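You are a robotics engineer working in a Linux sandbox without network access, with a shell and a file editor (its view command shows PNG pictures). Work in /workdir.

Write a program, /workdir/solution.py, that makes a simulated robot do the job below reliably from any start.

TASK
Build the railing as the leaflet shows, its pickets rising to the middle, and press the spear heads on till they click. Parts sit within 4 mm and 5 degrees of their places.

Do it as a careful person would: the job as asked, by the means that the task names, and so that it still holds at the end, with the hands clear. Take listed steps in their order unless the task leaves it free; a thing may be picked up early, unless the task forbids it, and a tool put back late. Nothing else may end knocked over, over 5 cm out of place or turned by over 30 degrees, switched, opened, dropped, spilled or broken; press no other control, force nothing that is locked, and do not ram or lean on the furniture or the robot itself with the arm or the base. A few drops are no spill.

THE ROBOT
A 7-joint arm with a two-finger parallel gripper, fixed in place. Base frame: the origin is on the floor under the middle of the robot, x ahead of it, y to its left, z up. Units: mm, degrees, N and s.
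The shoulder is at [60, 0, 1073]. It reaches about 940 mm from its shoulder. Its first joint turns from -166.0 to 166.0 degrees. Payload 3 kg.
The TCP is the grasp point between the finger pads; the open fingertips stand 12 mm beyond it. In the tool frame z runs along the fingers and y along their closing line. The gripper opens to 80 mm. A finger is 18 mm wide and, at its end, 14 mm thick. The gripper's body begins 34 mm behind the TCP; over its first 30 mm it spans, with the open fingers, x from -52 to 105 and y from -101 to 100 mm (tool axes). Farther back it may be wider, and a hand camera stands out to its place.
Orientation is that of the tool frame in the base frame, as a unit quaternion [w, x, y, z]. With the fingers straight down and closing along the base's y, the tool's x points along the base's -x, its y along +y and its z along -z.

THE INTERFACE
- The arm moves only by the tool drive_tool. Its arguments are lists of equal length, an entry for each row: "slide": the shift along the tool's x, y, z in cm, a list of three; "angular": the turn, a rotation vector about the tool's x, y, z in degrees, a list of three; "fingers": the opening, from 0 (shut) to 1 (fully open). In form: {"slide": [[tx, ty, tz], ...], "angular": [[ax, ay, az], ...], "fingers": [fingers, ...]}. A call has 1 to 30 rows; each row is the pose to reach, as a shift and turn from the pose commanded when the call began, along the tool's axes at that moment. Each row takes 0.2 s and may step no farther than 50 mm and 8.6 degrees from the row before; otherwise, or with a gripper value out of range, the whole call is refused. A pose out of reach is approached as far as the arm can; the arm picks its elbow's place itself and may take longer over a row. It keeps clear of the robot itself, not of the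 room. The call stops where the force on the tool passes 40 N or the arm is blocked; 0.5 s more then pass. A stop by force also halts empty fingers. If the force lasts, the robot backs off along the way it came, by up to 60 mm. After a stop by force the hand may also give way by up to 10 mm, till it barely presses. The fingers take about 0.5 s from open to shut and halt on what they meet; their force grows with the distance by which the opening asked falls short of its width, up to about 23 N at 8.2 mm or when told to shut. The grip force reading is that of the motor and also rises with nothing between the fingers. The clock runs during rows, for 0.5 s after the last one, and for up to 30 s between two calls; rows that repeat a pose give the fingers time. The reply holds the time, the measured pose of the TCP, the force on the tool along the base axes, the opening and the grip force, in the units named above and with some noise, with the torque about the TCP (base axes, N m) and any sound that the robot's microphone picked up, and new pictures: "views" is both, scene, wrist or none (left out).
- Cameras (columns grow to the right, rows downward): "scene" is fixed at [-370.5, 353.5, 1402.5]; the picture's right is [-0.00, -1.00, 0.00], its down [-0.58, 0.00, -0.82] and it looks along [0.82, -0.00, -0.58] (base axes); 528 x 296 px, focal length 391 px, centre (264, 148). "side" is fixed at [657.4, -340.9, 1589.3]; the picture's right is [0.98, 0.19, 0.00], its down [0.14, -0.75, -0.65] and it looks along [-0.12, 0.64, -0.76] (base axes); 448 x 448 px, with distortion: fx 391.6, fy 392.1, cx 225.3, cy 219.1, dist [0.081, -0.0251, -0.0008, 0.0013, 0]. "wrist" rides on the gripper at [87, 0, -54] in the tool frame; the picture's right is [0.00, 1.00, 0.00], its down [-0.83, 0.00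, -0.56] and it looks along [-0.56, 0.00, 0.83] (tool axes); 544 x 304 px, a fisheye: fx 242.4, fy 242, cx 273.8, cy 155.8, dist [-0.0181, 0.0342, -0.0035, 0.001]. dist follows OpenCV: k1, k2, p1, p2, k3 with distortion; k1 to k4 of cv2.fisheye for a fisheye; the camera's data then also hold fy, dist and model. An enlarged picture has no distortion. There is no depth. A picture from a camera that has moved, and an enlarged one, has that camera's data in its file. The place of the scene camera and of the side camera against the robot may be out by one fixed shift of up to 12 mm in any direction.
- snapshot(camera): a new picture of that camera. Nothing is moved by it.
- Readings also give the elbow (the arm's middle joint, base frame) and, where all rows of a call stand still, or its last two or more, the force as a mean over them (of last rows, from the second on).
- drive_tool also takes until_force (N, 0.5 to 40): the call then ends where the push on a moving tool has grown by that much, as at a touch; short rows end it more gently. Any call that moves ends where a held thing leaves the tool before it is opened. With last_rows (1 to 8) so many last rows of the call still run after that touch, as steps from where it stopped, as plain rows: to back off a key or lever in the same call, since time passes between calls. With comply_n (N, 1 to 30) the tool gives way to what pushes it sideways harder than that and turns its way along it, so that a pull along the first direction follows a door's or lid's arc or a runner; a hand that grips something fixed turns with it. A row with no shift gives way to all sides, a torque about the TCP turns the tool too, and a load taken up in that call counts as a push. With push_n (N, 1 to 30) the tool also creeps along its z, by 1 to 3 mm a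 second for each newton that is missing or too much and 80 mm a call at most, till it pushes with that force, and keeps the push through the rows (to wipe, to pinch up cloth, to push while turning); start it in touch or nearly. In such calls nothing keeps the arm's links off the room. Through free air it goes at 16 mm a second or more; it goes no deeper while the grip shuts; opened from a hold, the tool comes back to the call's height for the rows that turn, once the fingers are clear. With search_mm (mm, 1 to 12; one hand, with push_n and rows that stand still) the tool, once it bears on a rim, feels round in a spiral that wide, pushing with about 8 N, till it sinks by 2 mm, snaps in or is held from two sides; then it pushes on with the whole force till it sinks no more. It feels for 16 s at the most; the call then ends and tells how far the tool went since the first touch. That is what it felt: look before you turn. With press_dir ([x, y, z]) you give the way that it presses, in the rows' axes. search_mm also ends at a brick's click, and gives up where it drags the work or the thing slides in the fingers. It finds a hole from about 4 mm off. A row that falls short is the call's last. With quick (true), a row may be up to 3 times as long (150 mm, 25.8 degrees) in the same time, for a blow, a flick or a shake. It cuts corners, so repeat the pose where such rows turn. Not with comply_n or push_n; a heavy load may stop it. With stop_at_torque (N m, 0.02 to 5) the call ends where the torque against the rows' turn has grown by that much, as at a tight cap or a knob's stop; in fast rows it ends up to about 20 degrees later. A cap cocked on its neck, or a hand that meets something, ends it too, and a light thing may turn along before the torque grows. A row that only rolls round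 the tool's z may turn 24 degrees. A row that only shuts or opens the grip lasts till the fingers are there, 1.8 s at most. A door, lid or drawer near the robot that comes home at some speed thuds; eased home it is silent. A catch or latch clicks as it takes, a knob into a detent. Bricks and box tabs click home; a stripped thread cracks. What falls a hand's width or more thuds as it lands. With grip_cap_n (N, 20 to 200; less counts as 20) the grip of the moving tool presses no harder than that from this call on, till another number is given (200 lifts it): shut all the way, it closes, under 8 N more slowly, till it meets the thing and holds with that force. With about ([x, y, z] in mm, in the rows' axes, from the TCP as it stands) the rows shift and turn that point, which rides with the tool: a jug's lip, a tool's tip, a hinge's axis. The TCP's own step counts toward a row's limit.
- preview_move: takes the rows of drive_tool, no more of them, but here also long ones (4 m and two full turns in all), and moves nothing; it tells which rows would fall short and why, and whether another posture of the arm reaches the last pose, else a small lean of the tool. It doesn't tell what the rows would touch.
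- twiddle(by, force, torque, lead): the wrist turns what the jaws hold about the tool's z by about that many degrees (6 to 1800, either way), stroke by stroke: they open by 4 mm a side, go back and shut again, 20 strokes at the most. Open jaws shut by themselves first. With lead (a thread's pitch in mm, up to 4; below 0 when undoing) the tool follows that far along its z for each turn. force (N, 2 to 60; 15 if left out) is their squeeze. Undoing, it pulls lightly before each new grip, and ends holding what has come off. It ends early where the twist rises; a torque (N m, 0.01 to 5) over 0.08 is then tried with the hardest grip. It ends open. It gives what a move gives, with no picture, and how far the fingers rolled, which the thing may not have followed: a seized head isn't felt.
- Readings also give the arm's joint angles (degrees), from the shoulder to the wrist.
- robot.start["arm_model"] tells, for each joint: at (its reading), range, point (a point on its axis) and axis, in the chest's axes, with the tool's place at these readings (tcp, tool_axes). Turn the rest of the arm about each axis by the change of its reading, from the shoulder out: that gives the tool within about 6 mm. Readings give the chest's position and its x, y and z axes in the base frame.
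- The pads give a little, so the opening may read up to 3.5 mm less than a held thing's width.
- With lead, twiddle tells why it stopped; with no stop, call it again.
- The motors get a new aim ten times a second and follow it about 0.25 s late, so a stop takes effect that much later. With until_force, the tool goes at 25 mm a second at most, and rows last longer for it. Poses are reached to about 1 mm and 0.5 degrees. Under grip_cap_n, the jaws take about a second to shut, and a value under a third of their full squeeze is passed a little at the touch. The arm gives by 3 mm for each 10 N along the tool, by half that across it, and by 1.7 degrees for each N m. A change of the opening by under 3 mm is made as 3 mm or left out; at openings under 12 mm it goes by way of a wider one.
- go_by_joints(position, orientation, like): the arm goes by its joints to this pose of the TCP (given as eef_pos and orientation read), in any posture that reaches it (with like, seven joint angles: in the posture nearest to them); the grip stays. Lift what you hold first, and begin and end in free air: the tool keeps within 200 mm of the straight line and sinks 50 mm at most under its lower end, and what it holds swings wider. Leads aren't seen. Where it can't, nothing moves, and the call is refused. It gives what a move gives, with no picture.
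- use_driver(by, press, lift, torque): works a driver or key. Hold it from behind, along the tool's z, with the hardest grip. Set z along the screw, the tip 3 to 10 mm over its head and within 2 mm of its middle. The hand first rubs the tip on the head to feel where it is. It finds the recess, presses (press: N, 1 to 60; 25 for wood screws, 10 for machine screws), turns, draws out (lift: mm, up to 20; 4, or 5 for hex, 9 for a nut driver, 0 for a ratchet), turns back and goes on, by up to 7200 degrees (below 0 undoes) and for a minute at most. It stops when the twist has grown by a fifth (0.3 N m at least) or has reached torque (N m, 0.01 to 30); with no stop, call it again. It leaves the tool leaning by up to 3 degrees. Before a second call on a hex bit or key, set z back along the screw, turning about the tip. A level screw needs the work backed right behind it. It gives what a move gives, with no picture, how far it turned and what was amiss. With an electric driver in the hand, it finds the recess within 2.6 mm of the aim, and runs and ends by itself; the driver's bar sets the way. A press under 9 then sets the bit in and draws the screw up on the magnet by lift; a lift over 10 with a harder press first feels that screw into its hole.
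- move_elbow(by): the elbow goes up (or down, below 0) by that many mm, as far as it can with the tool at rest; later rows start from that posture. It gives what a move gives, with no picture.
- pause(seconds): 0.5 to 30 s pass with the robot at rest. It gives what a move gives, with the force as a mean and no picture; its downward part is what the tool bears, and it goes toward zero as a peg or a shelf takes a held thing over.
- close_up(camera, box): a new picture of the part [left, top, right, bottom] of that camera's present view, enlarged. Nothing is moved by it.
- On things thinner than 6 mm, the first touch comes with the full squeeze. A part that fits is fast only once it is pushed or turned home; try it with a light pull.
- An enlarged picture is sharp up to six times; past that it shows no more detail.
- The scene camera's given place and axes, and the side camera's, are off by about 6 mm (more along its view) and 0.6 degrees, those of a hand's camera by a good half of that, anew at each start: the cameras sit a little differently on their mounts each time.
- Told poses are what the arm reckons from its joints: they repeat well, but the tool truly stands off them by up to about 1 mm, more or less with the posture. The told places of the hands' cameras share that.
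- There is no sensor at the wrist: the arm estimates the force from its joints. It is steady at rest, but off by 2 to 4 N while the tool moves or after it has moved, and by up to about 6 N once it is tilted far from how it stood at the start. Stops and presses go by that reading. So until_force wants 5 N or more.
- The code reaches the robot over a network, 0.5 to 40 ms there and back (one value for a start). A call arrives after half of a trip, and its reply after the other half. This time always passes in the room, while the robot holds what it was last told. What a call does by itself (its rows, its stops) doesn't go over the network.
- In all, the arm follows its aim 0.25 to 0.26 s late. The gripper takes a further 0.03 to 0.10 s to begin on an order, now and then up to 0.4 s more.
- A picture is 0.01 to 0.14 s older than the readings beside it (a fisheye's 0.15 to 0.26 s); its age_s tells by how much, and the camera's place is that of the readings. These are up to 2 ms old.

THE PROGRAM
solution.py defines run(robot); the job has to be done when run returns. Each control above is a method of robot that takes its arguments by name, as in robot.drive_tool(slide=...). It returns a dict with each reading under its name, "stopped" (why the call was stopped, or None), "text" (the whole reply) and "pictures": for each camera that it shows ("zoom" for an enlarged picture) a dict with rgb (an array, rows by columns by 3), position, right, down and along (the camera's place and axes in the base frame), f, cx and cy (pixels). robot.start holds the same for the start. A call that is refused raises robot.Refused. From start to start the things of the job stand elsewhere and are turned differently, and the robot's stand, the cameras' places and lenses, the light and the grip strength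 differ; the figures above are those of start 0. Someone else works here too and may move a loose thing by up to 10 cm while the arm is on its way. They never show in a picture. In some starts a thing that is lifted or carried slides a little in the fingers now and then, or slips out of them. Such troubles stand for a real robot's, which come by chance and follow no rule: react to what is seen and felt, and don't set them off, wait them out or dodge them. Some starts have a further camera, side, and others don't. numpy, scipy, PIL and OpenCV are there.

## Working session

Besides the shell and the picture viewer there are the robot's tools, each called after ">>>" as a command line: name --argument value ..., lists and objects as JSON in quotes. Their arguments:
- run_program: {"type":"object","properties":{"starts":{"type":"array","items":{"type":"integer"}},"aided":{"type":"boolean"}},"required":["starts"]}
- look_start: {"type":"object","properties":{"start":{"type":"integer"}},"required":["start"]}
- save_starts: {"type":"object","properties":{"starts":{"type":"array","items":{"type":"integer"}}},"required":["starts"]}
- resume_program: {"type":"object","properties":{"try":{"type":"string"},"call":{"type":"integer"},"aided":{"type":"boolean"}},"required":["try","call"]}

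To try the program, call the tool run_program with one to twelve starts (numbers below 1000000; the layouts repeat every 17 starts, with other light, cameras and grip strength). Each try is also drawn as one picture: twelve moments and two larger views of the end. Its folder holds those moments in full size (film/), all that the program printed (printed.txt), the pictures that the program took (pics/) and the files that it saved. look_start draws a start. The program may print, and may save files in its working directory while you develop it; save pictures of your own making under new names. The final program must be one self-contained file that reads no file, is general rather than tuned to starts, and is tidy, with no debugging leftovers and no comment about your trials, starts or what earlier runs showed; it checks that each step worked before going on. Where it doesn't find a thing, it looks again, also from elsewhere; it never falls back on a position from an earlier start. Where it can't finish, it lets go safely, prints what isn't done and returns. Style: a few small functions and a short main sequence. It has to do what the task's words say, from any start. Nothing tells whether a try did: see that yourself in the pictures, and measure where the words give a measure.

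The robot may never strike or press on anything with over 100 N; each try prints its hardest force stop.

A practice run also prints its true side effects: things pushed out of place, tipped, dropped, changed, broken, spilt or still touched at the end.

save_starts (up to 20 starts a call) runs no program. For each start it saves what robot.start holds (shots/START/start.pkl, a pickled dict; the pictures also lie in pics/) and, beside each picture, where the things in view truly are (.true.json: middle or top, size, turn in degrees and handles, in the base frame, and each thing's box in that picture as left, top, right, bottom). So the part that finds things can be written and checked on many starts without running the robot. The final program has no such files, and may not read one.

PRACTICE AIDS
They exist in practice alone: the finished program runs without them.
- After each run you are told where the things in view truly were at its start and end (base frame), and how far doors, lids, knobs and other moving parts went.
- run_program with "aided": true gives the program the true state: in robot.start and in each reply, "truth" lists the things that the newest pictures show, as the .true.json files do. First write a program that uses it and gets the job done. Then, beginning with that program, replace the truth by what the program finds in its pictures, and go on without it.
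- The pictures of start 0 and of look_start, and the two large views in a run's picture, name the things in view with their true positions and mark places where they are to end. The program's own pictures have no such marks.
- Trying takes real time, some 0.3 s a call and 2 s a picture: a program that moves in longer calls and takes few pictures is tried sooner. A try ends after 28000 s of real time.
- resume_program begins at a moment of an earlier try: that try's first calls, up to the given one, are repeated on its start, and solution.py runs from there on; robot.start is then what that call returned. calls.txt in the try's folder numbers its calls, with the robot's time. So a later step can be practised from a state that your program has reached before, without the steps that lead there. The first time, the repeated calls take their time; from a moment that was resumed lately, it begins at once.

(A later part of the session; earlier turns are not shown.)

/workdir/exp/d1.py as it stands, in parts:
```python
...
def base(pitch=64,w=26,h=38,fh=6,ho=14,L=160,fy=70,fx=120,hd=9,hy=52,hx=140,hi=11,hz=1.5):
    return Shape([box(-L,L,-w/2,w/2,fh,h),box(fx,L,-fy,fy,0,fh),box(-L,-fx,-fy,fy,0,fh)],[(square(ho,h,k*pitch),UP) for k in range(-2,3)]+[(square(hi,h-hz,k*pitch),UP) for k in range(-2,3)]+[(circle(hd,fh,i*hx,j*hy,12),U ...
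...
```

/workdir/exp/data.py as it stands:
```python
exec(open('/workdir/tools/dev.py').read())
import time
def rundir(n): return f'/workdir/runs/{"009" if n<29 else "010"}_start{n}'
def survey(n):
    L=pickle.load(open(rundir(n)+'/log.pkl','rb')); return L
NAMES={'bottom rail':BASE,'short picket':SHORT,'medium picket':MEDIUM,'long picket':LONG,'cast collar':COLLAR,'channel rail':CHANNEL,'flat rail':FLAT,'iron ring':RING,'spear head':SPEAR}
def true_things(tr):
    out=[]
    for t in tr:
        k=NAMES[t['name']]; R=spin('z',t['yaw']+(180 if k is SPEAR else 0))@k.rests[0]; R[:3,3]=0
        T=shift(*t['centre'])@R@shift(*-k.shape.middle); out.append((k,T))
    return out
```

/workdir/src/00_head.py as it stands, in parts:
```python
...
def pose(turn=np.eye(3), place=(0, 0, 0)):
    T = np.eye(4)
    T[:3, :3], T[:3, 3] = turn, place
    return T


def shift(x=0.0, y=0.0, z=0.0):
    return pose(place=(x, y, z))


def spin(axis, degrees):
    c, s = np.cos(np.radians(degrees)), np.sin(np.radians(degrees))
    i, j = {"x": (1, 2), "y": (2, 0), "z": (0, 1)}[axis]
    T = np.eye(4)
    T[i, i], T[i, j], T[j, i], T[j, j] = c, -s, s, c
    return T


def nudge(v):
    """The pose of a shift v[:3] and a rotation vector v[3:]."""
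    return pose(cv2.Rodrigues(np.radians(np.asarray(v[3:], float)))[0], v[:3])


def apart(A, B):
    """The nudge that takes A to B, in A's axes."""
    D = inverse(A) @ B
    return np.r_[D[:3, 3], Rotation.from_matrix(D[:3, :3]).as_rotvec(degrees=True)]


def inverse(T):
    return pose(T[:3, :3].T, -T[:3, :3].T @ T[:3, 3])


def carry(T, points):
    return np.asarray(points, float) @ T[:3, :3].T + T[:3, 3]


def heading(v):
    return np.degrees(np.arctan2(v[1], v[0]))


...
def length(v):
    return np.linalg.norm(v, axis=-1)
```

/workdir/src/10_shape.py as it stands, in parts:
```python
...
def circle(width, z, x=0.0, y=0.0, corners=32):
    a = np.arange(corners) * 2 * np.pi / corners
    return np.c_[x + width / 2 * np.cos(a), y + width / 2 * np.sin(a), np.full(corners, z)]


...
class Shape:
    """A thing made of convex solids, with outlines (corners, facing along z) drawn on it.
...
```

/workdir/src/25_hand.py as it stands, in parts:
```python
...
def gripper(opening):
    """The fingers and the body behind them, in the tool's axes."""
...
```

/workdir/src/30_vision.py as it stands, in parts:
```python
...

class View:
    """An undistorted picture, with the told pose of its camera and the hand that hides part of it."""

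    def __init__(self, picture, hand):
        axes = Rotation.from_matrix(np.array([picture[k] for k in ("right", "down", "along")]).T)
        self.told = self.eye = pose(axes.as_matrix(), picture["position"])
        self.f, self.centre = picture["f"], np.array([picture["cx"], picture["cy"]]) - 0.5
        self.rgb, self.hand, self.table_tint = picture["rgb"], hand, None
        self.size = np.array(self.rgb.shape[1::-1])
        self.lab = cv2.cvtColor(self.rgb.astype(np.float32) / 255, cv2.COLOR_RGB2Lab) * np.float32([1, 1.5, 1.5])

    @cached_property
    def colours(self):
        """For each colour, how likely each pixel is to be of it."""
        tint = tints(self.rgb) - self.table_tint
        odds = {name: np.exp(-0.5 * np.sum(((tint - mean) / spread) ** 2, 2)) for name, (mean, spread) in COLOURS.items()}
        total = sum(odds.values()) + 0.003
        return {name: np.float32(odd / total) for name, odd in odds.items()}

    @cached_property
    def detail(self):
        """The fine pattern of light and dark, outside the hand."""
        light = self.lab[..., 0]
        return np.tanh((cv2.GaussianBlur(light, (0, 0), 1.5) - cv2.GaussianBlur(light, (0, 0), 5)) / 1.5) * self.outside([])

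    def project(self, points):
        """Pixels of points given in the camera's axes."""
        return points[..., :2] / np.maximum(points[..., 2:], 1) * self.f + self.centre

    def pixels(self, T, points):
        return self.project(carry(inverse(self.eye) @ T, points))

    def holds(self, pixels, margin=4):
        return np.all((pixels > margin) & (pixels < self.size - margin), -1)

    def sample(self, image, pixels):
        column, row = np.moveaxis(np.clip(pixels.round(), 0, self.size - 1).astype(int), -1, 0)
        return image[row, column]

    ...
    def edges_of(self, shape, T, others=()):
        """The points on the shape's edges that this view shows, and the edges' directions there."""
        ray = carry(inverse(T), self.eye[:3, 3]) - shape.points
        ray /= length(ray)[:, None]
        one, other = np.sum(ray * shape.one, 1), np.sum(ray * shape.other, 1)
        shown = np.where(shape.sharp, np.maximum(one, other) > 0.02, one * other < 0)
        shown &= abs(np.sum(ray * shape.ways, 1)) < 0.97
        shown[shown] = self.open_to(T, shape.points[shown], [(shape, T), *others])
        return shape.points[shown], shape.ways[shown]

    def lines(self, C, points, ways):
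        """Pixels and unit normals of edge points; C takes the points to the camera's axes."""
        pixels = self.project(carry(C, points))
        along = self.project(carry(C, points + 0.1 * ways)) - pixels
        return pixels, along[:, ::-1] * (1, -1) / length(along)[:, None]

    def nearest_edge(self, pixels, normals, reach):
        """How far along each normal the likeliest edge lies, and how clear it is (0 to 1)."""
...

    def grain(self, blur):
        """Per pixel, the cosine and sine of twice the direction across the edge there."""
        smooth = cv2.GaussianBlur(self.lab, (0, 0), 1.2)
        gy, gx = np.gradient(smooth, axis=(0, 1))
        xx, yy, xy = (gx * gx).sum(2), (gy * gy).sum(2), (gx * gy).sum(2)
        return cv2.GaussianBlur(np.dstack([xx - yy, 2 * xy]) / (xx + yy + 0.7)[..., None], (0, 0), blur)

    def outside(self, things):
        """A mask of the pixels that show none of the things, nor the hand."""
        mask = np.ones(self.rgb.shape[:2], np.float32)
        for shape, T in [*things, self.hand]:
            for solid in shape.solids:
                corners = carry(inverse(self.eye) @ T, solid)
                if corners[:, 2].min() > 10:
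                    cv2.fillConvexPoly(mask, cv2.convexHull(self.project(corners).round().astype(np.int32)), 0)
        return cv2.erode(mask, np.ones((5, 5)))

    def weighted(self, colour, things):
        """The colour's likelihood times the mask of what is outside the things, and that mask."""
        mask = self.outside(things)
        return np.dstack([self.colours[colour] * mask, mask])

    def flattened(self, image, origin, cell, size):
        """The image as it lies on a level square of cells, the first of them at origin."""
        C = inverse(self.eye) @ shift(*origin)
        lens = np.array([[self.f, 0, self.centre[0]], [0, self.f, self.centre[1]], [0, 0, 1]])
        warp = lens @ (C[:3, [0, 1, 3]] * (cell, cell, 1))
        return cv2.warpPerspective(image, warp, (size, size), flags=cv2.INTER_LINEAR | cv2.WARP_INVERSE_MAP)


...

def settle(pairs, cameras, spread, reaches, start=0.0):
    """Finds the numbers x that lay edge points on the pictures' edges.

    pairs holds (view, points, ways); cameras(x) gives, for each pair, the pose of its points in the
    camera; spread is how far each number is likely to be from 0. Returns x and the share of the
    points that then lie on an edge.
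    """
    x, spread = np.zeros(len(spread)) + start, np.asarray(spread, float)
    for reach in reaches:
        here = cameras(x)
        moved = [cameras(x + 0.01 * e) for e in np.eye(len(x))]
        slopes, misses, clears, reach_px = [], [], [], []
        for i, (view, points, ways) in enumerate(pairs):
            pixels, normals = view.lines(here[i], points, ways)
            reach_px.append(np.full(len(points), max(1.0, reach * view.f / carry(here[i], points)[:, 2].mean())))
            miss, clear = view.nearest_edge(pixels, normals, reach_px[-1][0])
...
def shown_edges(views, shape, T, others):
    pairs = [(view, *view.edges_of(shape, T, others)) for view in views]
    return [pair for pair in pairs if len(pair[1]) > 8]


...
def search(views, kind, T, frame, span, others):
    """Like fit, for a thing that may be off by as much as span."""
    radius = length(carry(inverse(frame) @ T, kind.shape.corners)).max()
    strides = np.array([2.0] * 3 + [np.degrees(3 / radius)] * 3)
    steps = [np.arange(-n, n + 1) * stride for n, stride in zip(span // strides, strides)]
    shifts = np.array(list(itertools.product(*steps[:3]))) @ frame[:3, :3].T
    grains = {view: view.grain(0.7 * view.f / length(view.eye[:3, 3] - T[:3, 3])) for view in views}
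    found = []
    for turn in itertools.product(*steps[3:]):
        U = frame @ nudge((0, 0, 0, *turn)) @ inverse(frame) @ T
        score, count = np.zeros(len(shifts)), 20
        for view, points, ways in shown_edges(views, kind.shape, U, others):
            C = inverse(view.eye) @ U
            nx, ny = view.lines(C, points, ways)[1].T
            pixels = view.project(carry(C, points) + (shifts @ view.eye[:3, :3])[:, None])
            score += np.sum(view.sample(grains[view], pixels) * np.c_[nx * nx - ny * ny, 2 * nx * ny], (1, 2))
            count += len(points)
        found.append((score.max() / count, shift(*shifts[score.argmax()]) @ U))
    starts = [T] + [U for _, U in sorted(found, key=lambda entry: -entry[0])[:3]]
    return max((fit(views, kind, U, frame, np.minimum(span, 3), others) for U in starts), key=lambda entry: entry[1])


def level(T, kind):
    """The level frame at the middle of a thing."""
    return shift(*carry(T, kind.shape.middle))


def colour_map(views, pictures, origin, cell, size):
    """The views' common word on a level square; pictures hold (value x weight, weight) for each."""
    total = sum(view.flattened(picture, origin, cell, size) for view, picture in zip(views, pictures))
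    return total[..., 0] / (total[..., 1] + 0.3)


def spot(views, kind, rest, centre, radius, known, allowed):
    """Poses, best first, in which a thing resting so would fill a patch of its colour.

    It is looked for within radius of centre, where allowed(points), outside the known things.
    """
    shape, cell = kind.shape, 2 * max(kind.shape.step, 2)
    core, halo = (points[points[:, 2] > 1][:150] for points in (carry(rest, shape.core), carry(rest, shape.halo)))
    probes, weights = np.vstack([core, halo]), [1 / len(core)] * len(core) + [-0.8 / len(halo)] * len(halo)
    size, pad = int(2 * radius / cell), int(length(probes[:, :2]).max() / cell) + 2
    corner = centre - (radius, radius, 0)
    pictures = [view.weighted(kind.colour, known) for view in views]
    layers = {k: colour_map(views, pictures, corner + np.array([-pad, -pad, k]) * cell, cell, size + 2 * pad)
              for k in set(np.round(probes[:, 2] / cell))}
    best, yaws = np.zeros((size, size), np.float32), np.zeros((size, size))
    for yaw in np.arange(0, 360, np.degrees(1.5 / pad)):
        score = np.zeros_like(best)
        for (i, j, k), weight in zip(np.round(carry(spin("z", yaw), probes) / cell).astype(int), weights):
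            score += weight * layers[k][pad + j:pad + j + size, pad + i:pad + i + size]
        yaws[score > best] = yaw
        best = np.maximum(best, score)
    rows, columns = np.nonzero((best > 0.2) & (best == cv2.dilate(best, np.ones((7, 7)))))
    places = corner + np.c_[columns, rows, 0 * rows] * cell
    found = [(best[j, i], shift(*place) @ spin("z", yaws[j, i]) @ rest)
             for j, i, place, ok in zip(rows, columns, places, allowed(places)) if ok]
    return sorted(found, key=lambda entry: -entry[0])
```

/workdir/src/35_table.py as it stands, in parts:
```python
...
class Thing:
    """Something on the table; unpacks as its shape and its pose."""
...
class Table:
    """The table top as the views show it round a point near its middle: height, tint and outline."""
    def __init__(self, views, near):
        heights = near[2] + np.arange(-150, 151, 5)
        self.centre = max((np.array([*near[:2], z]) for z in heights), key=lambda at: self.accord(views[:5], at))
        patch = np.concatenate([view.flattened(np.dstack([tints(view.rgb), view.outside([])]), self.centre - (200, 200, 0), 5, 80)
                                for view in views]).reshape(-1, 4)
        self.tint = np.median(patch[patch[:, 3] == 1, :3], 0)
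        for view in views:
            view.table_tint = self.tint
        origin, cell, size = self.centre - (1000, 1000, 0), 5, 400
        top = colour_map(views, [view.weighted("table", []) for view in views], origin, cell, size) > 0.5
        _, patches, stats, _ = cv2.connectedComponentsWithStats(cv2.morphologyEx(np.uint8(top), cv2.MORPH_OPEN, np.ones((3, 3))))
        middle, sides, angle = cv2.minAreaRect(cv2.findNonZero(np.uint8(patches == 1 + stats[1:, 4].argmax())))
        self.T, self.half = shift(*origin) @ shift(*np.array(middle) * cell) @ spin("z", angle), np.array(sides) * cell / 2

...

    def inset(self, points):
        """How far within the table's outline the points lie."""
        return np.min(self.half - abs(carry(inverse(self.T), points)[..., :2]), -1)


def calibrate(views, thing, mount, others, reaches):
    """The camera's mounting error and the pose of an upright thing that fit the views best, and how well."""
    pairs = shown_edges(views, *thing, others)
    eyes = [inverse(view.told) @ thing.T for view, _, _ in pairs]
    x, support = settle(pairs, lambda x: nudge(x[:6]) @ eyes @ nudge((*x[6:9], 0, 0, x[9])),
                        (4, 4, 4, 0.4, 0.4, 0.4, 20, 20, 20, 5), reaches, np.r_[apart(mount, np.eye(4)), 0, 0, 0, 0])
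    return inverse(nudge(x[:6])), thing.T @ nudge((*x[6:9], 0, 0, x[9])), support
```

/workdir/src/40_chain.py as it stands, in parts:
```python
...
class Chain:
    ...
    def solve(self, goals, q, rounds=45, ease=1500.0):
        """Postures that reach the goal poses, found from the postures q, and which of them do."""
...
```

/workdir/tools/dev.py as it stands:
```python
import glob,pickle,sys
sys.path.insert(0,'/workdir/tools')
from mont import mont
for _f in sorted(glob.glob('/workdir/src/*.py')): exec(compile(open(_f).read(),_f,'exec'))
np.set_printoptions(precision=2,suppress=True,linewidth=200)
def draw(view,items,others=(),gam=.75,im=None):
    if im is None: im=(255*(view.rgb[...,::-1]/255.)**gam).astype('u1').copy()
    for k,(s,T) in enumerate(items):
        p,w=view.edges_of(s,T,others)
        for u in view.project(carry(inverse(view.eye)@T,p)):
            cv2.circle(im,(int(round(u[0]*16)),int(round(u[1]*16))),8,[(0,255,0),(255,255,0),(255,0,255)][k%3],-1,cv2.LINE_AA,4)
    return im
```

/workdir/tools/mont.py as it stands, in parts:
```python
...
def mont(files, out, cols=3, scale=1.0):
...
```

```bash
cd /workdir && cat > exp/f1.py <<'EOF'
exec(open('/workdir/exp/data.py').read())
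def seg(a,b,n=8):
    a,b=np.array(a,float),np.array(b,float); return a+(b-a)*np.linspace(.15,.85,n)[:,None],np.tile((b-a)/length(b-a),(n,1))
def pads(g,p):
    a,zt,zb,zc,b1,b2,b3,b4,dy=p; P=[];W=[]
    for s in (1,-1):
        h=g/2
        for u,v in (((a,h+2,zt),(a,h+b1,zt)),((a,h+b1,zt),(a,h+b2,zb)),((a,h+b3,zb),(a-17.6,h+b4,zc)),((a-17.6,h+2,zc),(a-17.6,h+b4,zc))):
            q,w=seg(np.array(u)*(1,s,1),np.array(v)*(1,s,1)); P.append(q+(0,dy,0)); W.append(w)
    return np.vstack(P),np.vstack(W)
if __name__=='__main__':
  p0=np.array([8.8,10,-6,-6,8.6,8.6,7.6,7.6,0]); ims=[]
  for n in (0,1,3,4):
    L=pickle.load(open(f'/workdir/runs/011_start{n}/log.pkl','rb'))
    views=[View(l[2],(gripper(80),l[1])) for l in L]
    th=[Thing(k,T) for k,T in true_things(L[0][3][0])]; b=[t for t in th if t.kind is BASE][0]
    m,T,sup=calibrate(views[:8],b,np.eye(4),[t for t in th if t is not b],(6,4,3,2,1.5,1,.7,.5,.4,.4))
    fv=[(views[i],views[i].told@inverse(LENS),L[i][3][1]) for i in (8,10,12,14,11,13,15)]
    for v,_,_ in fv: v.eye=v.told@m
    p=p0.copy()
    for reach in (2,2,1.5,1,.7,.5,.3,.3,.2,.2):
        J=[];r=[];w=[]
        for v,M,g in fv:
            f=lambda p:(inverse(v.eye)@M,*pads(g,p))
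            px,nm=v.lines(*f(p)); miss,cl=v.nearest_edge(px,nm,max(1,reach*v.f/105)); ok=v.holds(px)
            Jv=[np.sum((v.lines(*f(p+e))[0]-px)*nm,1)/.01 for e in np.eye(9)*.01]
            J.append(np.array(Jv).T);r.append(miss);w.append(cl*ok/(1+(miss/max(1,reach*v.f/105))**2*2)**2)
        J,r,w=map(np.concatenate,(J,r,w)); pr=np.array([3,3,1,3,2,2,2,2,2])**-2.
        x=np.linalg.solve(J.T@(J*w[:,None])+np.diag(pr),J.T@(w*r)-pr*(p-p0)); p+=x
    print('   ',p,np.sqrt(np.sum(w*r*r)/w.sum()),w.mean())
    v,M,g=fv[5]; im=(255*(v.rgb[...,::-1]/255.)**.6).astype('u1').copy()
    for u in v.lines(inverse(v.eye)@M,*pads(g,p))[0]: cv2.circle(im,tuple(u.round().astype(int)),1,(0,255,0),-1)
    ims.append(im[150:450])
  mont(ims,'/workdir/tmp/a.png',2,1)
EOF
rm -f tmp/a.png; python exp/f1.py
```

```text
    [12.23  6.28 -8.88 -7.76  7.98  7.97  6.52  6.89  0.05] 0.2871988587575225 0.6253192199725899
    [13.4   5.54 -9.46 -8.3   7.89  7.85  6.4   6.92  0.46] 0.27665908309251236 0.6467745517768136
    [13.4   5.3  -9.52 -8.66  7.87  7.9   6.44  6.85 -0.39] 0.38952289952360564 0.5122941864281072
    [12.6   6.7  -8.39 -7.19  7.86  7.88  6.36  6.87 -0.08] 0.2973481619900473 0.619072460349839
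```

```bash
cd /workdir && cat > exp/f2.py <<'EOF'
__name__='x'
exec(open('/workdir/exp/f1.py').read())
MT=pickle.load(open('/workdir/tmp/mounts.pkl','rb'))
p0=np.array([12.9,6,-9,-8,7.9,7.9,6.4,6.9,0]); out=[]
for n in range(17,34):
    L=survey(n); views=[View(l[2],None) for l in L]
    P,W=pads(80.1,p0); pairs=[];eyes=[]
    for v in views:
        C=inverse(MT[n])@inverse(LENS); ok=v.holds(v.project(carry(C,P)),6); pairs.append((v,P[ok],W[ok])); eyes.append(C)
    eyes=np.array(eyes)
    x,sup=settle(pairs,lambda x:eyes@shift(*x),(5,5,5),(3,2,1.5,1,.7,.5,.3,.3))
    print(n,x,round(sup,2),apart(np.eye(4),MT[n])); out.append(x)
print(np.median(out,0))
EOF
python exp/f2.py
```

```text
17 [-1.74 -0.76  1.44] 1.0 [-1.92  0.23 -4.37 -0.37  0.32 -0.17]
18 [ 1.14 -1.14 -1.68] 0.91 [ 1.36 -0.54  4.5   0.24 -0.08 -0.1 ]
19 [ 1.45 -0.12 -4.09] 0.79 [-0.13  2.74  8.45  0.34 -0.2  -0.  ]
20 [ 0.72 -0.94 -3.31] 0.86 [ 3.18  3.16  3.64  0.04 -0.08  0.47]
21 [ 0.82  4.23 -0.52] 0.92 [ 8.69  3.69  3.27  0.13 -0.9  -0.07]
22 [-1.35 -1.24 -0.77] 0.49 [-0.44  5.55  1.39  0.83 -0.47 -0.09]
23 [-2.48 -1.28 -1.26] 0.63 [ 1.01  8.1  -4.2   0.03 -0.16 -0.22]
24 [-1.91 -0.09  1.26] 1.0 [ 0.16 -1.27 -1.82  0.45 -0.31  0.14]
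25 [-3.06 -0.43 -0.29] 0.79 [-0.42  3.09 -1.84  0.03  0.12 -0.01]
26 [-0.31 -1.41 -0.81] 0.54 [-2.47  6.2  -5.11  1.01  0.26 -0.77]
27 [ 0.48 -0.07 -3.67] 0.85 [-3.61  2.08 -3.83  0.11  0.36 -0.04]
28 [0.27 0.56 0.05] 0.91 [-2.34 -0.15 -3.14  0.11 -0.06  0.12]
29 [-2.04  0.95  1.71] 0.39 [-3.08  3.98 -4.49  0.27  0.32  0.01]
30 [-2.73 -0.2   0.82] 0.96 [ 1.08  3.73  6.51  0.2   0.11 -0.62]
31 [-1.87  1.16  3.51] 0.99 [-0.6  -0.45 -1.22  0.01 -0.25 -0.26]
32 [ 0.31 -0.34 -2.99] 0.89 [ 1.7   3.43  2.2   0.14 -0.52  0.06]
33 [1.   2.24 1.4 ] 0.75 [ 1.61  0.81  2.03 -0.16 -0.08 -0.45]
[-0.31 -0.2  -0.52]
```

```bash
cd /workdir && sed -i 's/for i in (8,10,12,14,11,13,15)\]/for i in (8,10,12,12,11,13)]/; s/p0=np.array(\[8.8,10,-6,-6,8.6,8.6,7.6,7.6,0\])/p0=np.array([8.8,9,-6.1,-6.1,9.2,9.2,7.8,7.8,0])/' exp/f1.py && python exp/f1.py
```

```text
    [ 8.72  9.2  -6.51 -5.9   9.46  9.42  7.93  8.24  0.03] 0.21517092627257464 0.8307304172620477
    [10.09  8.41 -6.95 -6.43  9.24  9.21  7.81  8.05  0.53] 0.23859969270112438 0.8123937615306488
    [ 9.41  8.61 -6.95 -6.53  9.5   9.55  8.05  8.3  -0.41] 0.31790300316431624 0.680613751039154
    [ 8.82  9.88 -5.85 -5.16  9.47  9.49  7.92  8.28 -0.1 ] 0.24303728351318993 0.8056944434680288
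```

```bash
cd /workdir && cat > src/25_hand.py <<'EOF'
LENS = shift(87, 0, -54) @ spin("y", -34.26) @ spin("z", 90)        # the wrist camera in the tool's axes
FITTINGS = Shape([box(-52, -25, -21, 21, -88, -44), carry(LENS, box(-14, 14, -14, 14, -30, 0)),
                  np.vstack([box(20, 30, -9, 9, -112, -94), box(86, 104, -9, 9, -84, -68)])], step=6.0)
PAD = np.array([[(8.9, 2, 9.3), (8.9, 9.45, 9.3)], [(8.9, 9.45, 9.3), (8.9, 9.45, -6.3)],      # edges of a black pad
                [(8.9, 7.95, -6.3), (-8.7, 8.25, -5.8)], [(-8.7, 2, -5.8), (-8.7, 8.25, -5.8)]])


@cache
def gripper(opening):
    """The fingers and the body behind them, in the tool's axes."""
    half = opening / 2
    fingers = [np.vstack([box(-9, 9, s * half, s * (half + 14), -6, 12),
                          box(-10.5, 10.5, s * (half + 3), s * (half + 26), -40, -30)]) for s in (1, -1)]
    return Shape([*fingers, np.vstack([box(-20, 20, -101, 100, -34, -34), box(-32, 32, -104, 102, -126, -85)])], step=6.0)


def pad_edges(opening):
    """Points on the edges of both pads, and the edges' directions there."""
    ends = np.vstack([(PAD + (0, opening / 2, 0)) * (1, side, 1) for side in (1, -1)])
    spans = ends[:, 1] - ends[:, 0]
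    points = ends[:, 0] + np.linspace(0.15, 0.85, 10)[:, None, None] * spans
    return points.reshape(-1, 3), np.tile(spans / length(spans)[:, None], (10, 1))


EOF
python - <<'EOF'
s=open('/workdir/src/30_vision.py').read()
old=s[s.index('class View:'):s.index('        self.size = np')]
new='''class View:
    """An undistorted picture from the wrist camera, with the tool's pose and opening at the time."""

    def __init__(self, picture, opening, lens=LENS, table_tint=None):
        axes = Rotation.from_matrix(np.array([picture[k] for k in ("right", "down", "along")]).T)
        self.tool = pose(axes.as_matrix(), picture["position"]) @ inverse(LENS)
        self.eye, self.opening, self.table_tint = self.tool @ lens, opening, table_tint
        self.f, self.centre = picture["f"], np.array([picture["cx"], picture["cy"]]) - 0.5
        self.rgb, self.hand = picture["rgb"], (gripper(round(opening)), self.tool)
'''
s=s.replace(old,new)
old=s[s.index('    def grain(self'):s.index('    def outside(')]
new='''    @cached_property
    def grain(self):
        """Per pixel, the cosine and sine of twice the direction across the edge there."""
        gy, gx = np.gradient(cv2.GaussianBlur(self.lab, (0, 0), 1.2), axis=(0, 1))
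        xx, yy, xy = (gx * gx).sum(2), (gy * gy).sum(2), (gx * gy).sum(2)
        return cv2.GaussianBlur(np.dstack([xx - yy, 2 * xy]) / (xx + yy + 0.7)[..., None], (0, 0), 2.0)

    def match(self, T, points, ways, shifts):
        """For each shift of T, how many of the points lie on an edge that runs their way."""
        C = inverse(self.eye) @ T
        nx, ny = self.lines(C, points, ways)[1].T
        pixels = self.project(carry(C, points) + (shifts @ self.eye[:3, :3])[:, None])
        return np.sum(self.sample(self.grain, pixels) * np.c_[nx * nx - ny * ny, 2 * nx * ny], (1, 2))

'''
s=s.replace(old,new)
old=s[s.index('    grains = {view'):s.index('    starts = [T]')]
new='''    found = []
    for turn in itertools.product(*steps[3:]):
        U = frame @ nudge((0, 0, 0, *turn)) @ inverse(frame) @ T
        pairs = shown_edges(views, kind.shape, U, others)
        score = sum((view.match(U, points, ways, shifts) for view, points, ways in pairs), np.zeros(len(shifts)))
        found.append((score.max() / (20 + sum(len(pair[1]) for pair in pairs)), shift(*shifts[score.argmax()]) @ U))
'''
s=s.replace(old,new)
s=s.replace('def settle(pairs, cameras, spread, reaches, start=0.0):','def settle(pairs, cameras, spread, reaches):')
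s=s.replace('x, spread = np.zeros(len(spread)) + start, np.asarray(spread, float)','x, spread = np.zeros(len(spread)), np.asarray(spread, float)')
open('/workdir/src/30_vision.py','w').write(s)
s=open('/workdir/src/35_table.py').read()
i=s.index('def calibrate')
s=s[:i]+'''def lens_by_pads(views):
    """The camera's pose in the tool's axes, shifted so that it sees the finger pads where they are."""
    pairs = [(view, *pad_edges(view.opening)) for view in views]
    shifts = np.array(list(itertools.product(np.arange(-14, 15.0), repeat=3)))
    score = sum(view.match(view.tool, points, ways, shifts @ view.tool[:3, :3].T) for view, points, ways in pairs)
    seen = inverse(LENS) @ shift(*shifts[score.argmax()])
    x, _ = settle(pairs, lambda x: [seen @ shift(*x)] * len(pairs), (2, 2, 2), (1, 0.7, 0.5, 0.3, 0.3))
    return inverse(seen @ shift(*x))


def lens_by_rail(views, lens, T):
    """The camera's pose, turned so that the views agree on the bottom rail near T; that rail; how well they do."""
    pairs = shown_edges(views, BASE.shape, T, [])
    tools = np.array([inverse(view.tool) @ T for view, _, _ in pairs])
    x, support = settle(pairs, lambda x: inverse(lens) @ nudge(x[:6]) @ tools @ nudge((*x[6:9], 0, 0, x[9])),
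                        (0.03, 0.03, 0.03, 0.5, 0.5, 0.5, 20, 20, 20, 5), (10, 8, 6, 4, 3, 2, 1.5, 1, 1, 0.7, 0.7, 0.5))
    return inverse(nudge(x[:6])) @ lens, T @ nudge((*x[6:9], 0, 0, x[9])), support
'''
open('/workdir/src/35_table.py','w').write(s)
EOF
cat > exp/f3.py <<'EOF'
exec(open('/workdir/exp/data.py').read())
for n in (0,1,3,4):
    L=pickle.load(open(f'/workdir/runs/011_start{n}/log.pkl','rb'))
    t0=time.time(); lens=lens_by_pads([View(L[i][2],L[i][3][1]) for i in (8,12)]); t1=time.time()
    views=[View(l[2],80,lens) for l in L[:8]]
    b=[T for k,T in true_things(L[0][3][0]) if k is BASE][0]
    l2,T,sup=lens_by_rail(views,lens,b@shift(3,-4,8)); l3,T3,sup3=lens_by_rail(views[:2],lens,b@shift(3,-4,8))
    print(n,apart(LENS,lens),apart(LENS,l2),(T-b)[:3,3],round(sup,2),'| 2 views',apart(l2,l3),(T3-b)[:3,3],round(t1-t0,2))
EOF
python exp/f3.py
```

```text
0 [-0.11  1.08 -2.03  0.    0.    0.  ] [ 0.31  1.03 -2.   -0.03 -0.36 -0.26] [-0.72 -0.29 -0.01] 0.89 | 2 views [-0.17  0.04 -0.02  0.03  0.06 -0.11] [-0.68 -0.29 -0.23] 0.84
1 [-1.8   2.26 -6.41  0.    0.    0.  ] [-2.    2.15 -6.38 -0.06  0.2   0.2 ] [-0.01  0.69 -0.31] 0.85 | 2 views [-0.2   0.05 -0.    0.02  0.04 -0.18] [-0.18  0.69 -0.62] 0.64
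3 [ 1.56  0.05 -3.88  0.    0.    0.  ] [ 1.3   0.16 -3.96  0.07  0.08 -0.17] [-0.59 -0.07  0.08] 0.79 | 2 views [ 0.05  0.13 -0.03  0.07 -0.02  0.02] [-0.44 -0.01 -0.74] 0.69
4 [-0.02  1.43 -2.99  0.    0.    0.  ] [ 0.38  1.37 -2.95 -0.04 -0.19  0.1 ] [ 1.13  0.58 -0.33] 0.77 | 2 views [-0.07 -0.04  0.   -0.02  0.02 -0.05] [ 1.13  0.51 -0.08] 0.66
```

```bash
cd /workdir && cat >> src/35_table.py <<'EOF'


def clash(kind, T, things):
    """Whether a thing at T would stand where one of the things is."""
    core = carry(T, kind.shape.core[:200])
    return any(np.mean(shape.gap(carry(inverse(U), core)) < 0) > 0.15 for shape, U in things)


def find(views, kind, rests, table, centre, radius, things, count):
    """Up to count things of a kind that rest on the table round centre and are none of the things."""
    masked = [thing for thing in things if kind.colour in (thing.kind.colour, "wood") or thing.kind is LEAFLET]
    spots = [entry for rest in rests for entry in spot(views, kind, rest, np.array([*centre[:2], table.centre[2]]),
                                                       radius, masked, lambda places: table.inset(places) > 0)]
    step, fits = kind.shape.step, []
    for _, T in sorted(spots, key=lambda entry: -entry[0])[:count + 4]:
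        seeing = [view for view in views if view.holds(view.pixels(T, kind.shape.middle), -50)]
        fits.append(fit(seeing, kind, T, level(T, kind), (2 * step + 2, 2 * step + 2, 0.3, 0.1, 0.1, 10), things, 1.5 * step + 1))
    found = []
    for T, support in sorted(fits, key=lambda entry: -entry[1]):
        if support > 0.3 and len(found) < count and not clash(kind, T, [*things, *found]):
            found.append(Thing(kind, T))
    DEBUG.append((kind.name, sorted(spots, key=lambda entry: -entry[0])[:count + 4], fits))
    return found
DEBUG=[]
EOF
cat > exp/s3.py <<'EOF'
exec(open('/workdir/exp/data.py').read())
MT=pickle.load(open('/workdir/tmp/mounts.pkl','rb'))
def prepared(n):
    L=survey(n); views=[View(p,80.1) for tag,M,p,tr in L]
    P,W=pad_edges(80.1); seen=inverse(LENS@MT[n]); pairs=[]
    for v in views:
        ok=v.holds(v.project(carry(seen,P)),8); pairs.append((v,P[ok],W[ok]))
    shifts=np.array(list(itertools.product(np.arange(-4,4.1,1),repeat=3)))
    for v in views: v.eye=v.tool@inverse(seen)
    sc=sum(v.match(v.tool,p,w,shifts@v.tool[:3,:3].T) for v,p,w in pairs); seen=seen@shift(*shifts[sc.argmax()])
    x,_=settle(pairs,lambda x:[seen@shift(*x)]*9,(2,2,2),(1,.7,.5,.3,.3)); lens=inverse(seen@shift(*x))
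    for v in views: v.eye=v.tool@lens
    M=L[2][1]; az=heading(M[:3,3]-[60,0,0]); near=np.array([60+560*np.cos(np.radians(az)),560*np.sin(np.radians(az)),790.])
    tb=Table(views,near)
    c=spot(views,BASE,BASE.rests[0],tb.centre,450,[],lambda p:tb.inset(p)>0)
    lens,T,sup=max((lens_by_rail(views,lens,T) for _,T in c[:4]),key=lambda e:e[2])
    for v in views: v.eye=v.tool@lens
    tb.centre[2]=T[2,3]
    th={}
    for l in L:
        for k,U in true_things(l[3]): th[(k.name,tuple(U[:3,3].round()))]=Thing(k,U)
    return views,tb,Thing(BASE,T),sup,list(th.values())
def err(t,truth):
    c=[u for u in truth if u.kind is t.kind]
    if not c: return None
    u=min(c,key=lambda u:length(u.middle-t.middle))
    a=min(length(apart(u.T@S,t.T)[3:]) for S in t.kind.turns)
    return f'{length(u.middle-t.middle):.1f}/{a:.0f}'
if __name__=='__main__':
  import os
  for n in eval(sys.argv[1]):
    f=f'/workdir/tmp/prep{n}.pkl'
    t0=time.time(); views,tb,base,sup,truth=prepared(n); things=[base]; t1=time.time()
    print(n,'base',err(base,truth),round(base.T[2,3],1),round(sup,2),round(t1-t0,1))
    for kind,count in ((LEAFLET,1),(LONG,1),(MEDIUM,2),(SHORT,2),(CHANNEL,1),(FLAT,1),(RING,4),(COLLAR,3),(SPEAR,5),(STAND,1),(CRADLES,1),(TRESTLE,1)):
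        t0=time.time(); f=find(views,kind,kind.rests[:1],tb,tb.centre,650,things,count); things+=f
        _,sp,fits=DEBUG[-1]
        print('  ',kind.name,len(f),[err(t,truth) for t in f],' '.join(f'{a:.2f}>{b:.2f}' for (a,_),(_,b) in zip(sp,fits)),round(time.time()-t0,1))
    ims=[draw(v,[tuple(t) for t in things],things) for v in views]; mont(ims,f'/workdir/tmp/inv{n}.png',3,.8)
    pickle.dump(([(t.kind.name,t.T) for t in things],tb.T,tb.half,tb.centre),open(f'/workdir/tmp/inv{n}.pkl','wb'))
EOF
python exp/s3.py "[17,19]"
```

```text
17 base 2.7/0 737.8 0.74 12.0
   leaflet 1 [None] 0.45>0.22 0.45>0.28 0.44>0.20 0.44>0.40 0.43>0.22 3.3
   long picket 1 ['169.0/1'] 0.56>0.67 0.52>0.23 0.51>0.64 0.49>0.22 0.47>0.56 4.4
   medium picket 2 ['2.8/29', '319.0/21'] 0.53>0.56 0.52>0.46 0.51>0.21 0.50>0.24 0.47>0.22 0.47>0.28 3.7
   short picket 2 ['2.4/6', '347.1/20'] 0.60>0.37 0.51>0.23 0.50>0.73 0.50>0.21 0.49>0.29 0.48>0.22 3.7
   channel rail 1 ['2.7/1'] 0.61>0.67 0.49>0.52 0.49>0.56 0.39>0.39 11.6
   flat rail 1 ['3.3/0'] 0.54>0.74 0.51>0.53 0.42>0.66 0.27>0.35 0.24>0.16 7.3
   ring 4 ['3.3/0', '2.8/1', '3.1/1', '2.8/0'] 0.61>0.67 0.58>0.72 0.48>0.67 0.47>0.71 0.26>0.25 0.25>0.29 0.24>0.29 0.23>0.14 3.0
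   collar 3 ['2.4/8', '2.7/10', '1.9/11'] 0.67>0.68 0.66>0.77 0.65>0.73 0.56>0.25 0.52>0.21 0.49>0.23 0.47>0.26 3.3
   spear head 5 ['136.9/107', '217.2/77', '87.8/154', '256.8/45', '3.4/1'] 0.71>0.58 0.68>0.63 0.66>0.60 0.64>0.53 0.63>0.45 0.63>0.38 0.62>0.39 0.61>0.66 0.60>0.41 5.9
   picket stand 1 [None] 0.61>0.77 0.35>0.20 0.32>0.24 0.25>0.26 0.24>0.18 4.0
   ring stand 1 [None] 0.43>0.40 0.39>0.17 0.38>0.29 0.38>0.32 0.38>0.26 9.7
   trestle 1 [None] 0.39>0.60 0.25>0.26 0.25>0.27 0.24>0.24 0.23>0.18 7.4
19 base 4.0/0 736.3 0.55 11.9
   leaflet 1 [None] 0.51>0.35 0.50>0.38 0.46>0.23 0.43>0.21 0.39>0.23 2.4
   long picket 1 ['3.6/5'] 0.55>0.49 0.54>0.68 0.47>0.48 0.45>0.40 0.42>0.47 4.4
   medium picket 2 ['3.7/6', '3.7/5'] 0.58>0.55 0.50>0.38 0.50>0.52 0.45>0.49 0.30>0.33 0.30>0.31 4.6
   short picket 2 ['3.6/4', '4.3/23'] 0.55>0.57 0.50>0.48 0.41>0.36 0.31>0.33 0.28>0.21 0.27>0.27 3.8
   channel rail 1 ['3.2/0'] 0.60>0.51 0.47>0.43 0.46>0.42 10.9
   flat rail 1 ['3.5/0'] 0.49>0.61 0.48>0.44 0.47>0.25 0.46>0.25 0.38>0.48 8.3
   ring 4 ['5.4/1', '5.1/1', '5.2/1', '4.6/1'] 0.51>0.60 0.50>0.62 0.39>0.64 0.37>0.65 0.28>0.14 3.5
   collar 3 ['3.9/20', '3.5/1', '4.2/4'] 0.70>0.47 0.69>0.57 0.56>0.57 0.54>0.28 0.50>0.22 0.49>0.24 0.48>0.20 3.2
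   spear head 5 ['5.0/1', '291.3/50', '216.9/169', '75.8/104', '66.3/71'] 0.70>0.55 0.66>0.52 0.65>0.48 0.64>0.51 0.63>0.44 0.63>0.47 0.63>0.35 0.62>0.32 0.61>0.32 4.9
   picket stand 1 [None] 0.60>0.69 0.35>0.20 0.31>0.27 0.24>0.15 0.21>0.11 3.7
   ring stand 1 [None] 0.41>0.30 0.35>0.26 0.34>0.22 7.1
   trestle 1 [None] 0.40>0.54 0.23>0.16 0.23>0.21 0.23>0.22 0.23>0.22 9.0
```

View /workdir/tmp/inv17.png

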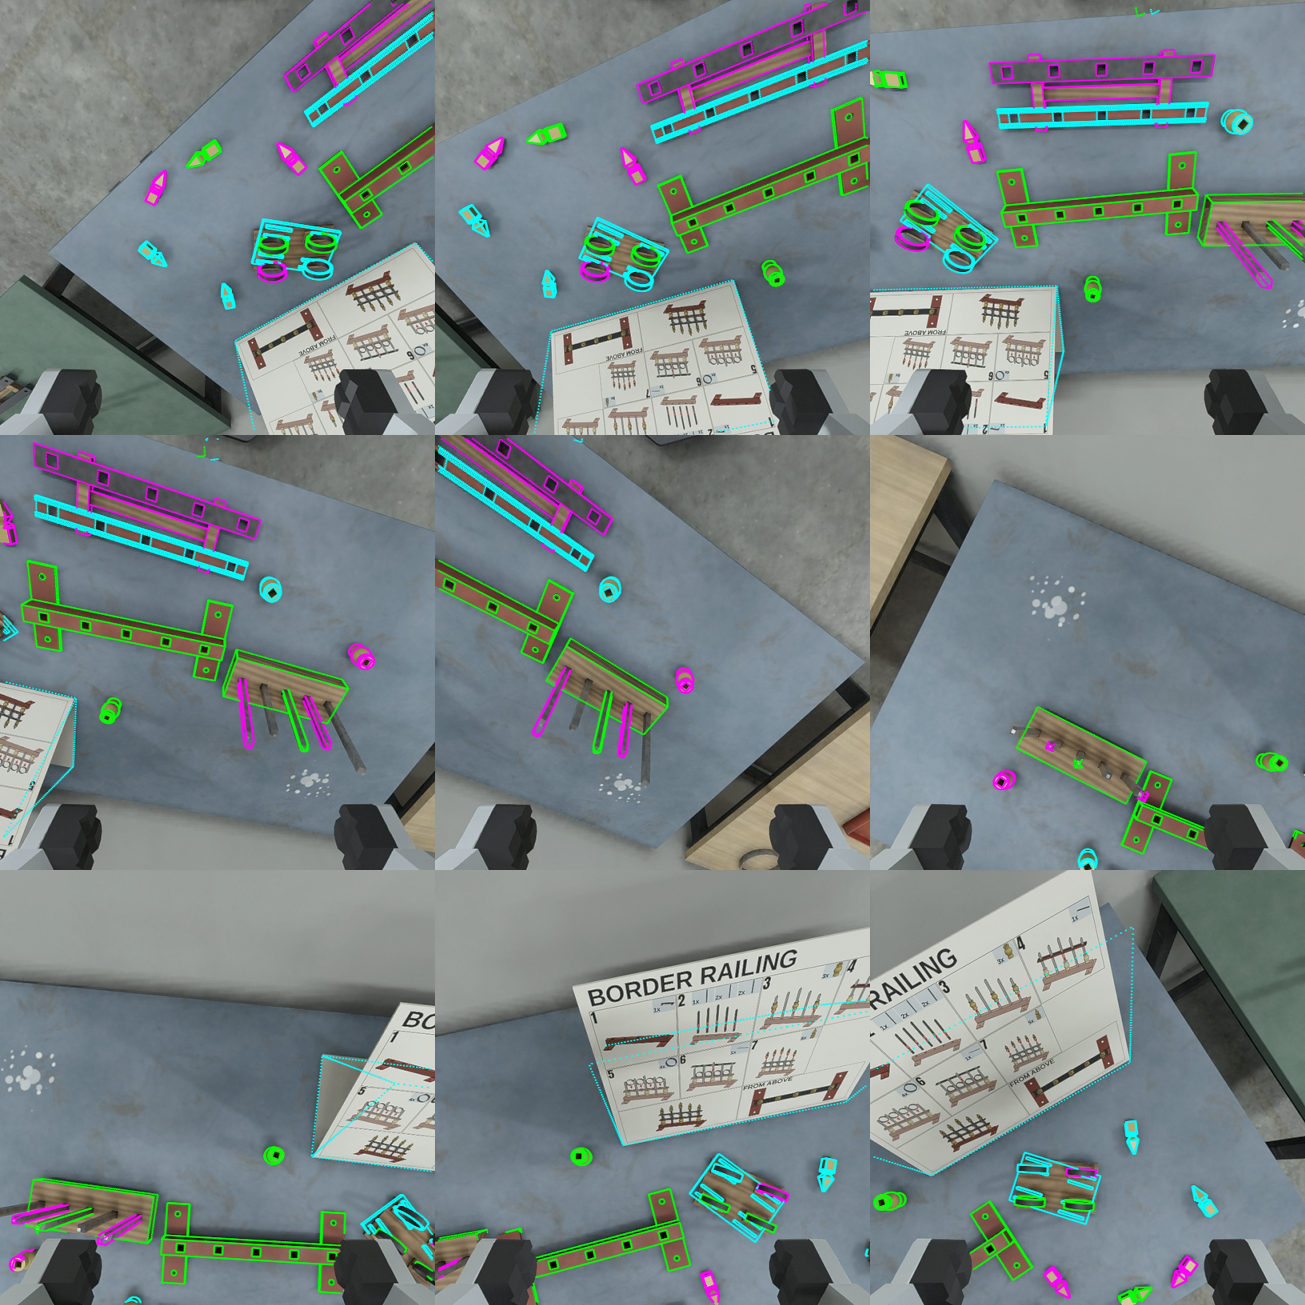

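```bash
cd /workdir && python - <<'EOF'
s=open('/workdir/src/30_vision.py').read()
s=s.replace('''        shown &= abs(np.sum(ray * shape.ways, 1)) < 0.97
''','''        shown &= (abs(np.sum(ray * shape.ways, 1)) < 0.97) & self.holds(self.pixels(T, shape.points))
        shown &= shown.cumsum() % (1 + shown.sum() // 400) == 0
''')
old=s[s.index('    def weighted('):s.index('    def flattened(')]
s=s.replace(old,'''    def weighted(self, colour, mask):
        return np.dstack([self.colours[colour] * mask, mask])

''')
old=s[s.index('def spot('):]
s=s.replace(old,'''def spot(views, masks, kind, rest, centre, radius):
    """Scores and poses in which a thing resting so, within radius of centre, would fill a patch of its colour."""
    shape, cell = kind.shape, 2 * max(kind.shape.step, 2)
    core, halo = (points[points[:, 2] > 1][:100] for points in (carry(rest, shape.core), carry(rest, shape.halo)))
    probes, weights = np.vstack([core, halo]), [1 / len(core)] * len(core) + [-0.8 / len(halo)] * len(halo)
    size, pad = int(2 * radius / cell), int(length(probes[:, :2]).max() / cell) + 2
    corner = centre - (radius, radius, 0)
    pictures = [view.weighted(kind.colour, mask) for view, mask in zip(views, masks)]
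    layers = {k: colour_map(views, pictures, corner + np.array([-pad, -pad, k]) * cell, cell, size + 2 * pad)
              for k in set(np.round(probes[:, 2] / cell))}
    best, yaws = np.zeros((size, size), np.float32), np.zeros((size, size))
    for yaw in np.arange(0, 360, np.degrees(1.5 / pad)):
        score = np.zeros_like(best)
        for (i, j, k), weight in zip(np.round(carry(spin("z", yaw), probes) / cell).astype(int), weights):
            score = cv2.scaleAdd(layers[k][pad + j:pad + j + size, pad + i:pad + i + size], weight, score)
        yaws[score > best] = yaw
        best = np.maximum(best, score)
    peaks = np.argwhere((best > 0.2) & (best == cv2.dilate(best, np.ones((7, 7)))))
    return [(best[j, i], shift(*(corner + (i * cell, j * cell, 0))) @ spin("z", yaws[j, i]) @ rest) for j, i in peaks]
''')
open('/workdir/src/30_vision.py','w').write(s)
s=open('/workdir/src/35_table.py').read()
s=s.replace('view.weighted("table", [])','view.weighted("table", view.outside([]))')
s=s.replace('''    def inset(self''','''    def mask(self, view):
        """The pixels of a view that have the table top behind them."""
        rays = np.dstack([(np.dstack(np.meshgrid(*map(np.arange, view.size))) - view.centre) / view.f, np.ones(view.size[::-1])])
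        rays = rays @ view.eye[:3, :3].T
        reach = (self.centre[2] - view.eye[2, 3]) / np.minimum(rays[..., 2:], -1e-3)
        return np.float32(self.inset(view.eye[:3, 3] + reach * rays) > 0)

    def inset(self''')
s=s[:s.index('def find(')]+'''def guesses(views, table, kind, rests, things, centre, radius, count):
    """Rough poses of things of a kind on the table: its count best spots, either way round."""
    masked = [thing for thing in things if kind.colour in (thing.kind.colour, "wood") or thing.kind is LEAFLET]
    masks = [view.outside(masked) * (1 if kind is LEAFLET else table.mask(view)) for view in views]
    spots = [entry for rest in rests for entry in spot(views, masks, kind, rest, np.r_[centre[:2], table.centre[2]], radius)]
    poses = [T for _, T in sorted(spots, key=lambda entry: -entry[0]) if table.inset(level(T, kind)[:3, 3]) > 0][:count]
    flips = (0, 180) if kind in (LEAFLET, SPEAR) else (0,)
    return [level(T, kind) @ spin("z", flip) @ inverse(level(T, kind)) @ T for T in poses for flip in flips]


def confirmed(views, kind, poses, things, count):
    """Up to count things of a kind that the views show near the poses, apart from the things."""
    play, turn, fits = 2 * kind.shape.step + 2, 45 if kind is COLLAR else 10, []
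    for T in poses:
        seeing = [view for view in views if view.holds(view.pixels(T, kind.shape.middle), -50)]
        fits.append(search(seeing, kind, T, level(T, kind), np.array([play, play, 0.3, 0.1, 0.1, turn]), things))
    found = []
    for T, support in sorted(fits, key=lambda entry: -entry[1]):
        if support > 0.3 and len(found) < count and not clash(kind, T, [*things, *found]):
            found.append(Thing(kind, T))
    DEBUG.append(fits)
    return found
DEBUG=[]
'''
open('/workdir/src/35_table.py','w').write(s)
s=open('/workdir/exp/s3.py').read()
s=s.replace("c=spot(views,BASE,BASE.rests[0],tb.centre,450,[],lambda p:tb.inset(p)>0)","c=guesses(views,tb,BASE,BASE.rests,[],tb.centre,450,4)").replace("for _,T in c[:4]","for T in c")
s=s.replace("((LEAFLET,1),(LONG,1),(MEDIUM,2),(SHORT,2),(CHANNEL,1),(FLAT,1),(RING,4),(COLLAR,3),(SPEAR,5),(STAND,1),(CRADLES,1),(TRESTLE,1))","((LEAFLET,1),(STAND,1),(LONG,1),(MEDIUM,2),(SHORT,2),(CHANNEL,1),(FLAT,1),(RING,4),(COLLAR,3),(SPEAR,5),(CRADLES,1),(TRESTLE,1))")
s=s.replace("f=find(views,kind,kind.rests[:1],tb,tb.centre,650,things,count); things+=f","""g=[things[2].T@shift(42*k,0,5) for k in range(-2,3)] if kind in (LONG,MEDIUM,SHORT) else guesses(views,tb,kind,kind.rests[:1],things,tb.centre,650,count+2); t1=time.time()
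        g=[T for T in g if not clash(kind,T,[t for t in things if t.kind.colour==kind.colour])]
        f=confirmed(views,kind,g,things,count); things+=f""")
s=s.replace("_,sp,fits=DEBUG[-1]","fits=DEBUG[-1]").replace("' '.join(f'{a:.2f}>{b:.2f}' for (a,_),(_,b) in zip(sp,fits)),round(time.time()-t0,1)","' '.join(f'{b:.2f}' for (_,b) in fits),round(t1-t0,1),round(time.time()-t1,1)")
open('/workdir/exp/s3.py','w').write(s)
s=open('/workdir/src/35_table.py').read()
s=s.replace("not clash(kind, T, [*things, *found])","not clash(kind, T, [thing for thing in things if thing.kind.colour != \"wood\"] + found)")
open('/workdir/src/35_table.py','w').write(s)
EOF
python exp/s3.py "[17,19]"
```

```text
17 base 2.9/0 737.6 0.74 8.2
   leaflet 1 [None] 0.32 0.30 0.36 0.36 0.24 0.30 0.7 10.0
   picket stand 1 [None] 0.76 0.24 0.18 1.2 3.9
   long picket 1 ['2.8/8'] 0.73 0.69 0.69 0.64 0.82 0.0 3.4
   medium picket 2 ['2.8/1', '2.8/1'] 0.85 0.75 0.79 0.68 0.0 3.0
   short picket 2 ['2.9/5', '2.9/6'] 0.84 0.82 0.0 1.3
   channel rail 1 ['3.1/1'] 0.66 0.54 0.48 3.5 5.9
   flat rail 1 ['3.5/1'] 0.67 0.51 0.67 4.0 4.1
   ring 4 ['3.7/1', '3.6/1', '3.1/1', '3.2/0'] 0.70 0.73 0.71 0.71 0.45 0.43 2.0 5.7
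   collar 3 ['2.6/3', '2.9/6', '2.2/3'] 0.68 0.79 0.76 0.26 0.24 1.7 7.6
   spear head 5 ['137.0/107', '256.9/45', '4.2/2', '87.8/153', '217.1/77'] 0.63 0.42 0.57 0.38 0.58 0.46 0.46 0.65 0.59 0.41 0.45 0.39 0.38 0.41 1.8 13.1
   ring stand 1 [None] 0.32 0.28 0.41 3.0 6.8
   trestle 1 [None] 0.57 0.26 0.25 3.3 6.4
19 base 3.7/0 736.8 0.52 7.9
   leaflet 1 [None] 0.65 0.60 0.27 0.31 0.31 0.31 0.6 7.5
   picket stand 1 [None] 0.67 0.21 0.24 1.2 3.4
   long picket 1 ['3.2/6'] 0.54 0.47 0.50 0.54 0.76 0.0 5.6
   medium picket 2 ['3.3/8', '3.2/5'] 0.61 0.49 0.56 0.56 0.0 3.1
   short picket 2 ['3.1/6', '3.2/1'] 0.55 0.62 0.0 1.4
   channel rail 1 ['3.4/1'] 0.50 0.45 0.43 3.4 6.2
   flat rail 1 ['3.1/0'] 0.62 0.47 0.42 3.4 6.4
   ring 4 ['4.8/1', '4.6/1', '4.7/1', '4.2/0'] 0.65 0.66 0.67 0.69 1.6 2.5
   collar 3 ['3.3/6', '3.2/5', '3.8/5'] 0.49 0.58 0.57 0.29 0.24 1.3 5.3
   spear head 4 ['4.2/1', '214.4/168', '291.1/50', '76.2/103'] 0.57 0.37 0.53 0.34 0.54 0.35 0.45 0.52 0.34 0.27 0.48 0.35 0.35 0.33 1.6 15.6
   ring stand 1 [None] 0.32 0.17 0.24 2.9 4.7
   trestle 1 [None] 0.56 0.26 0.17 3.0 7.7
```

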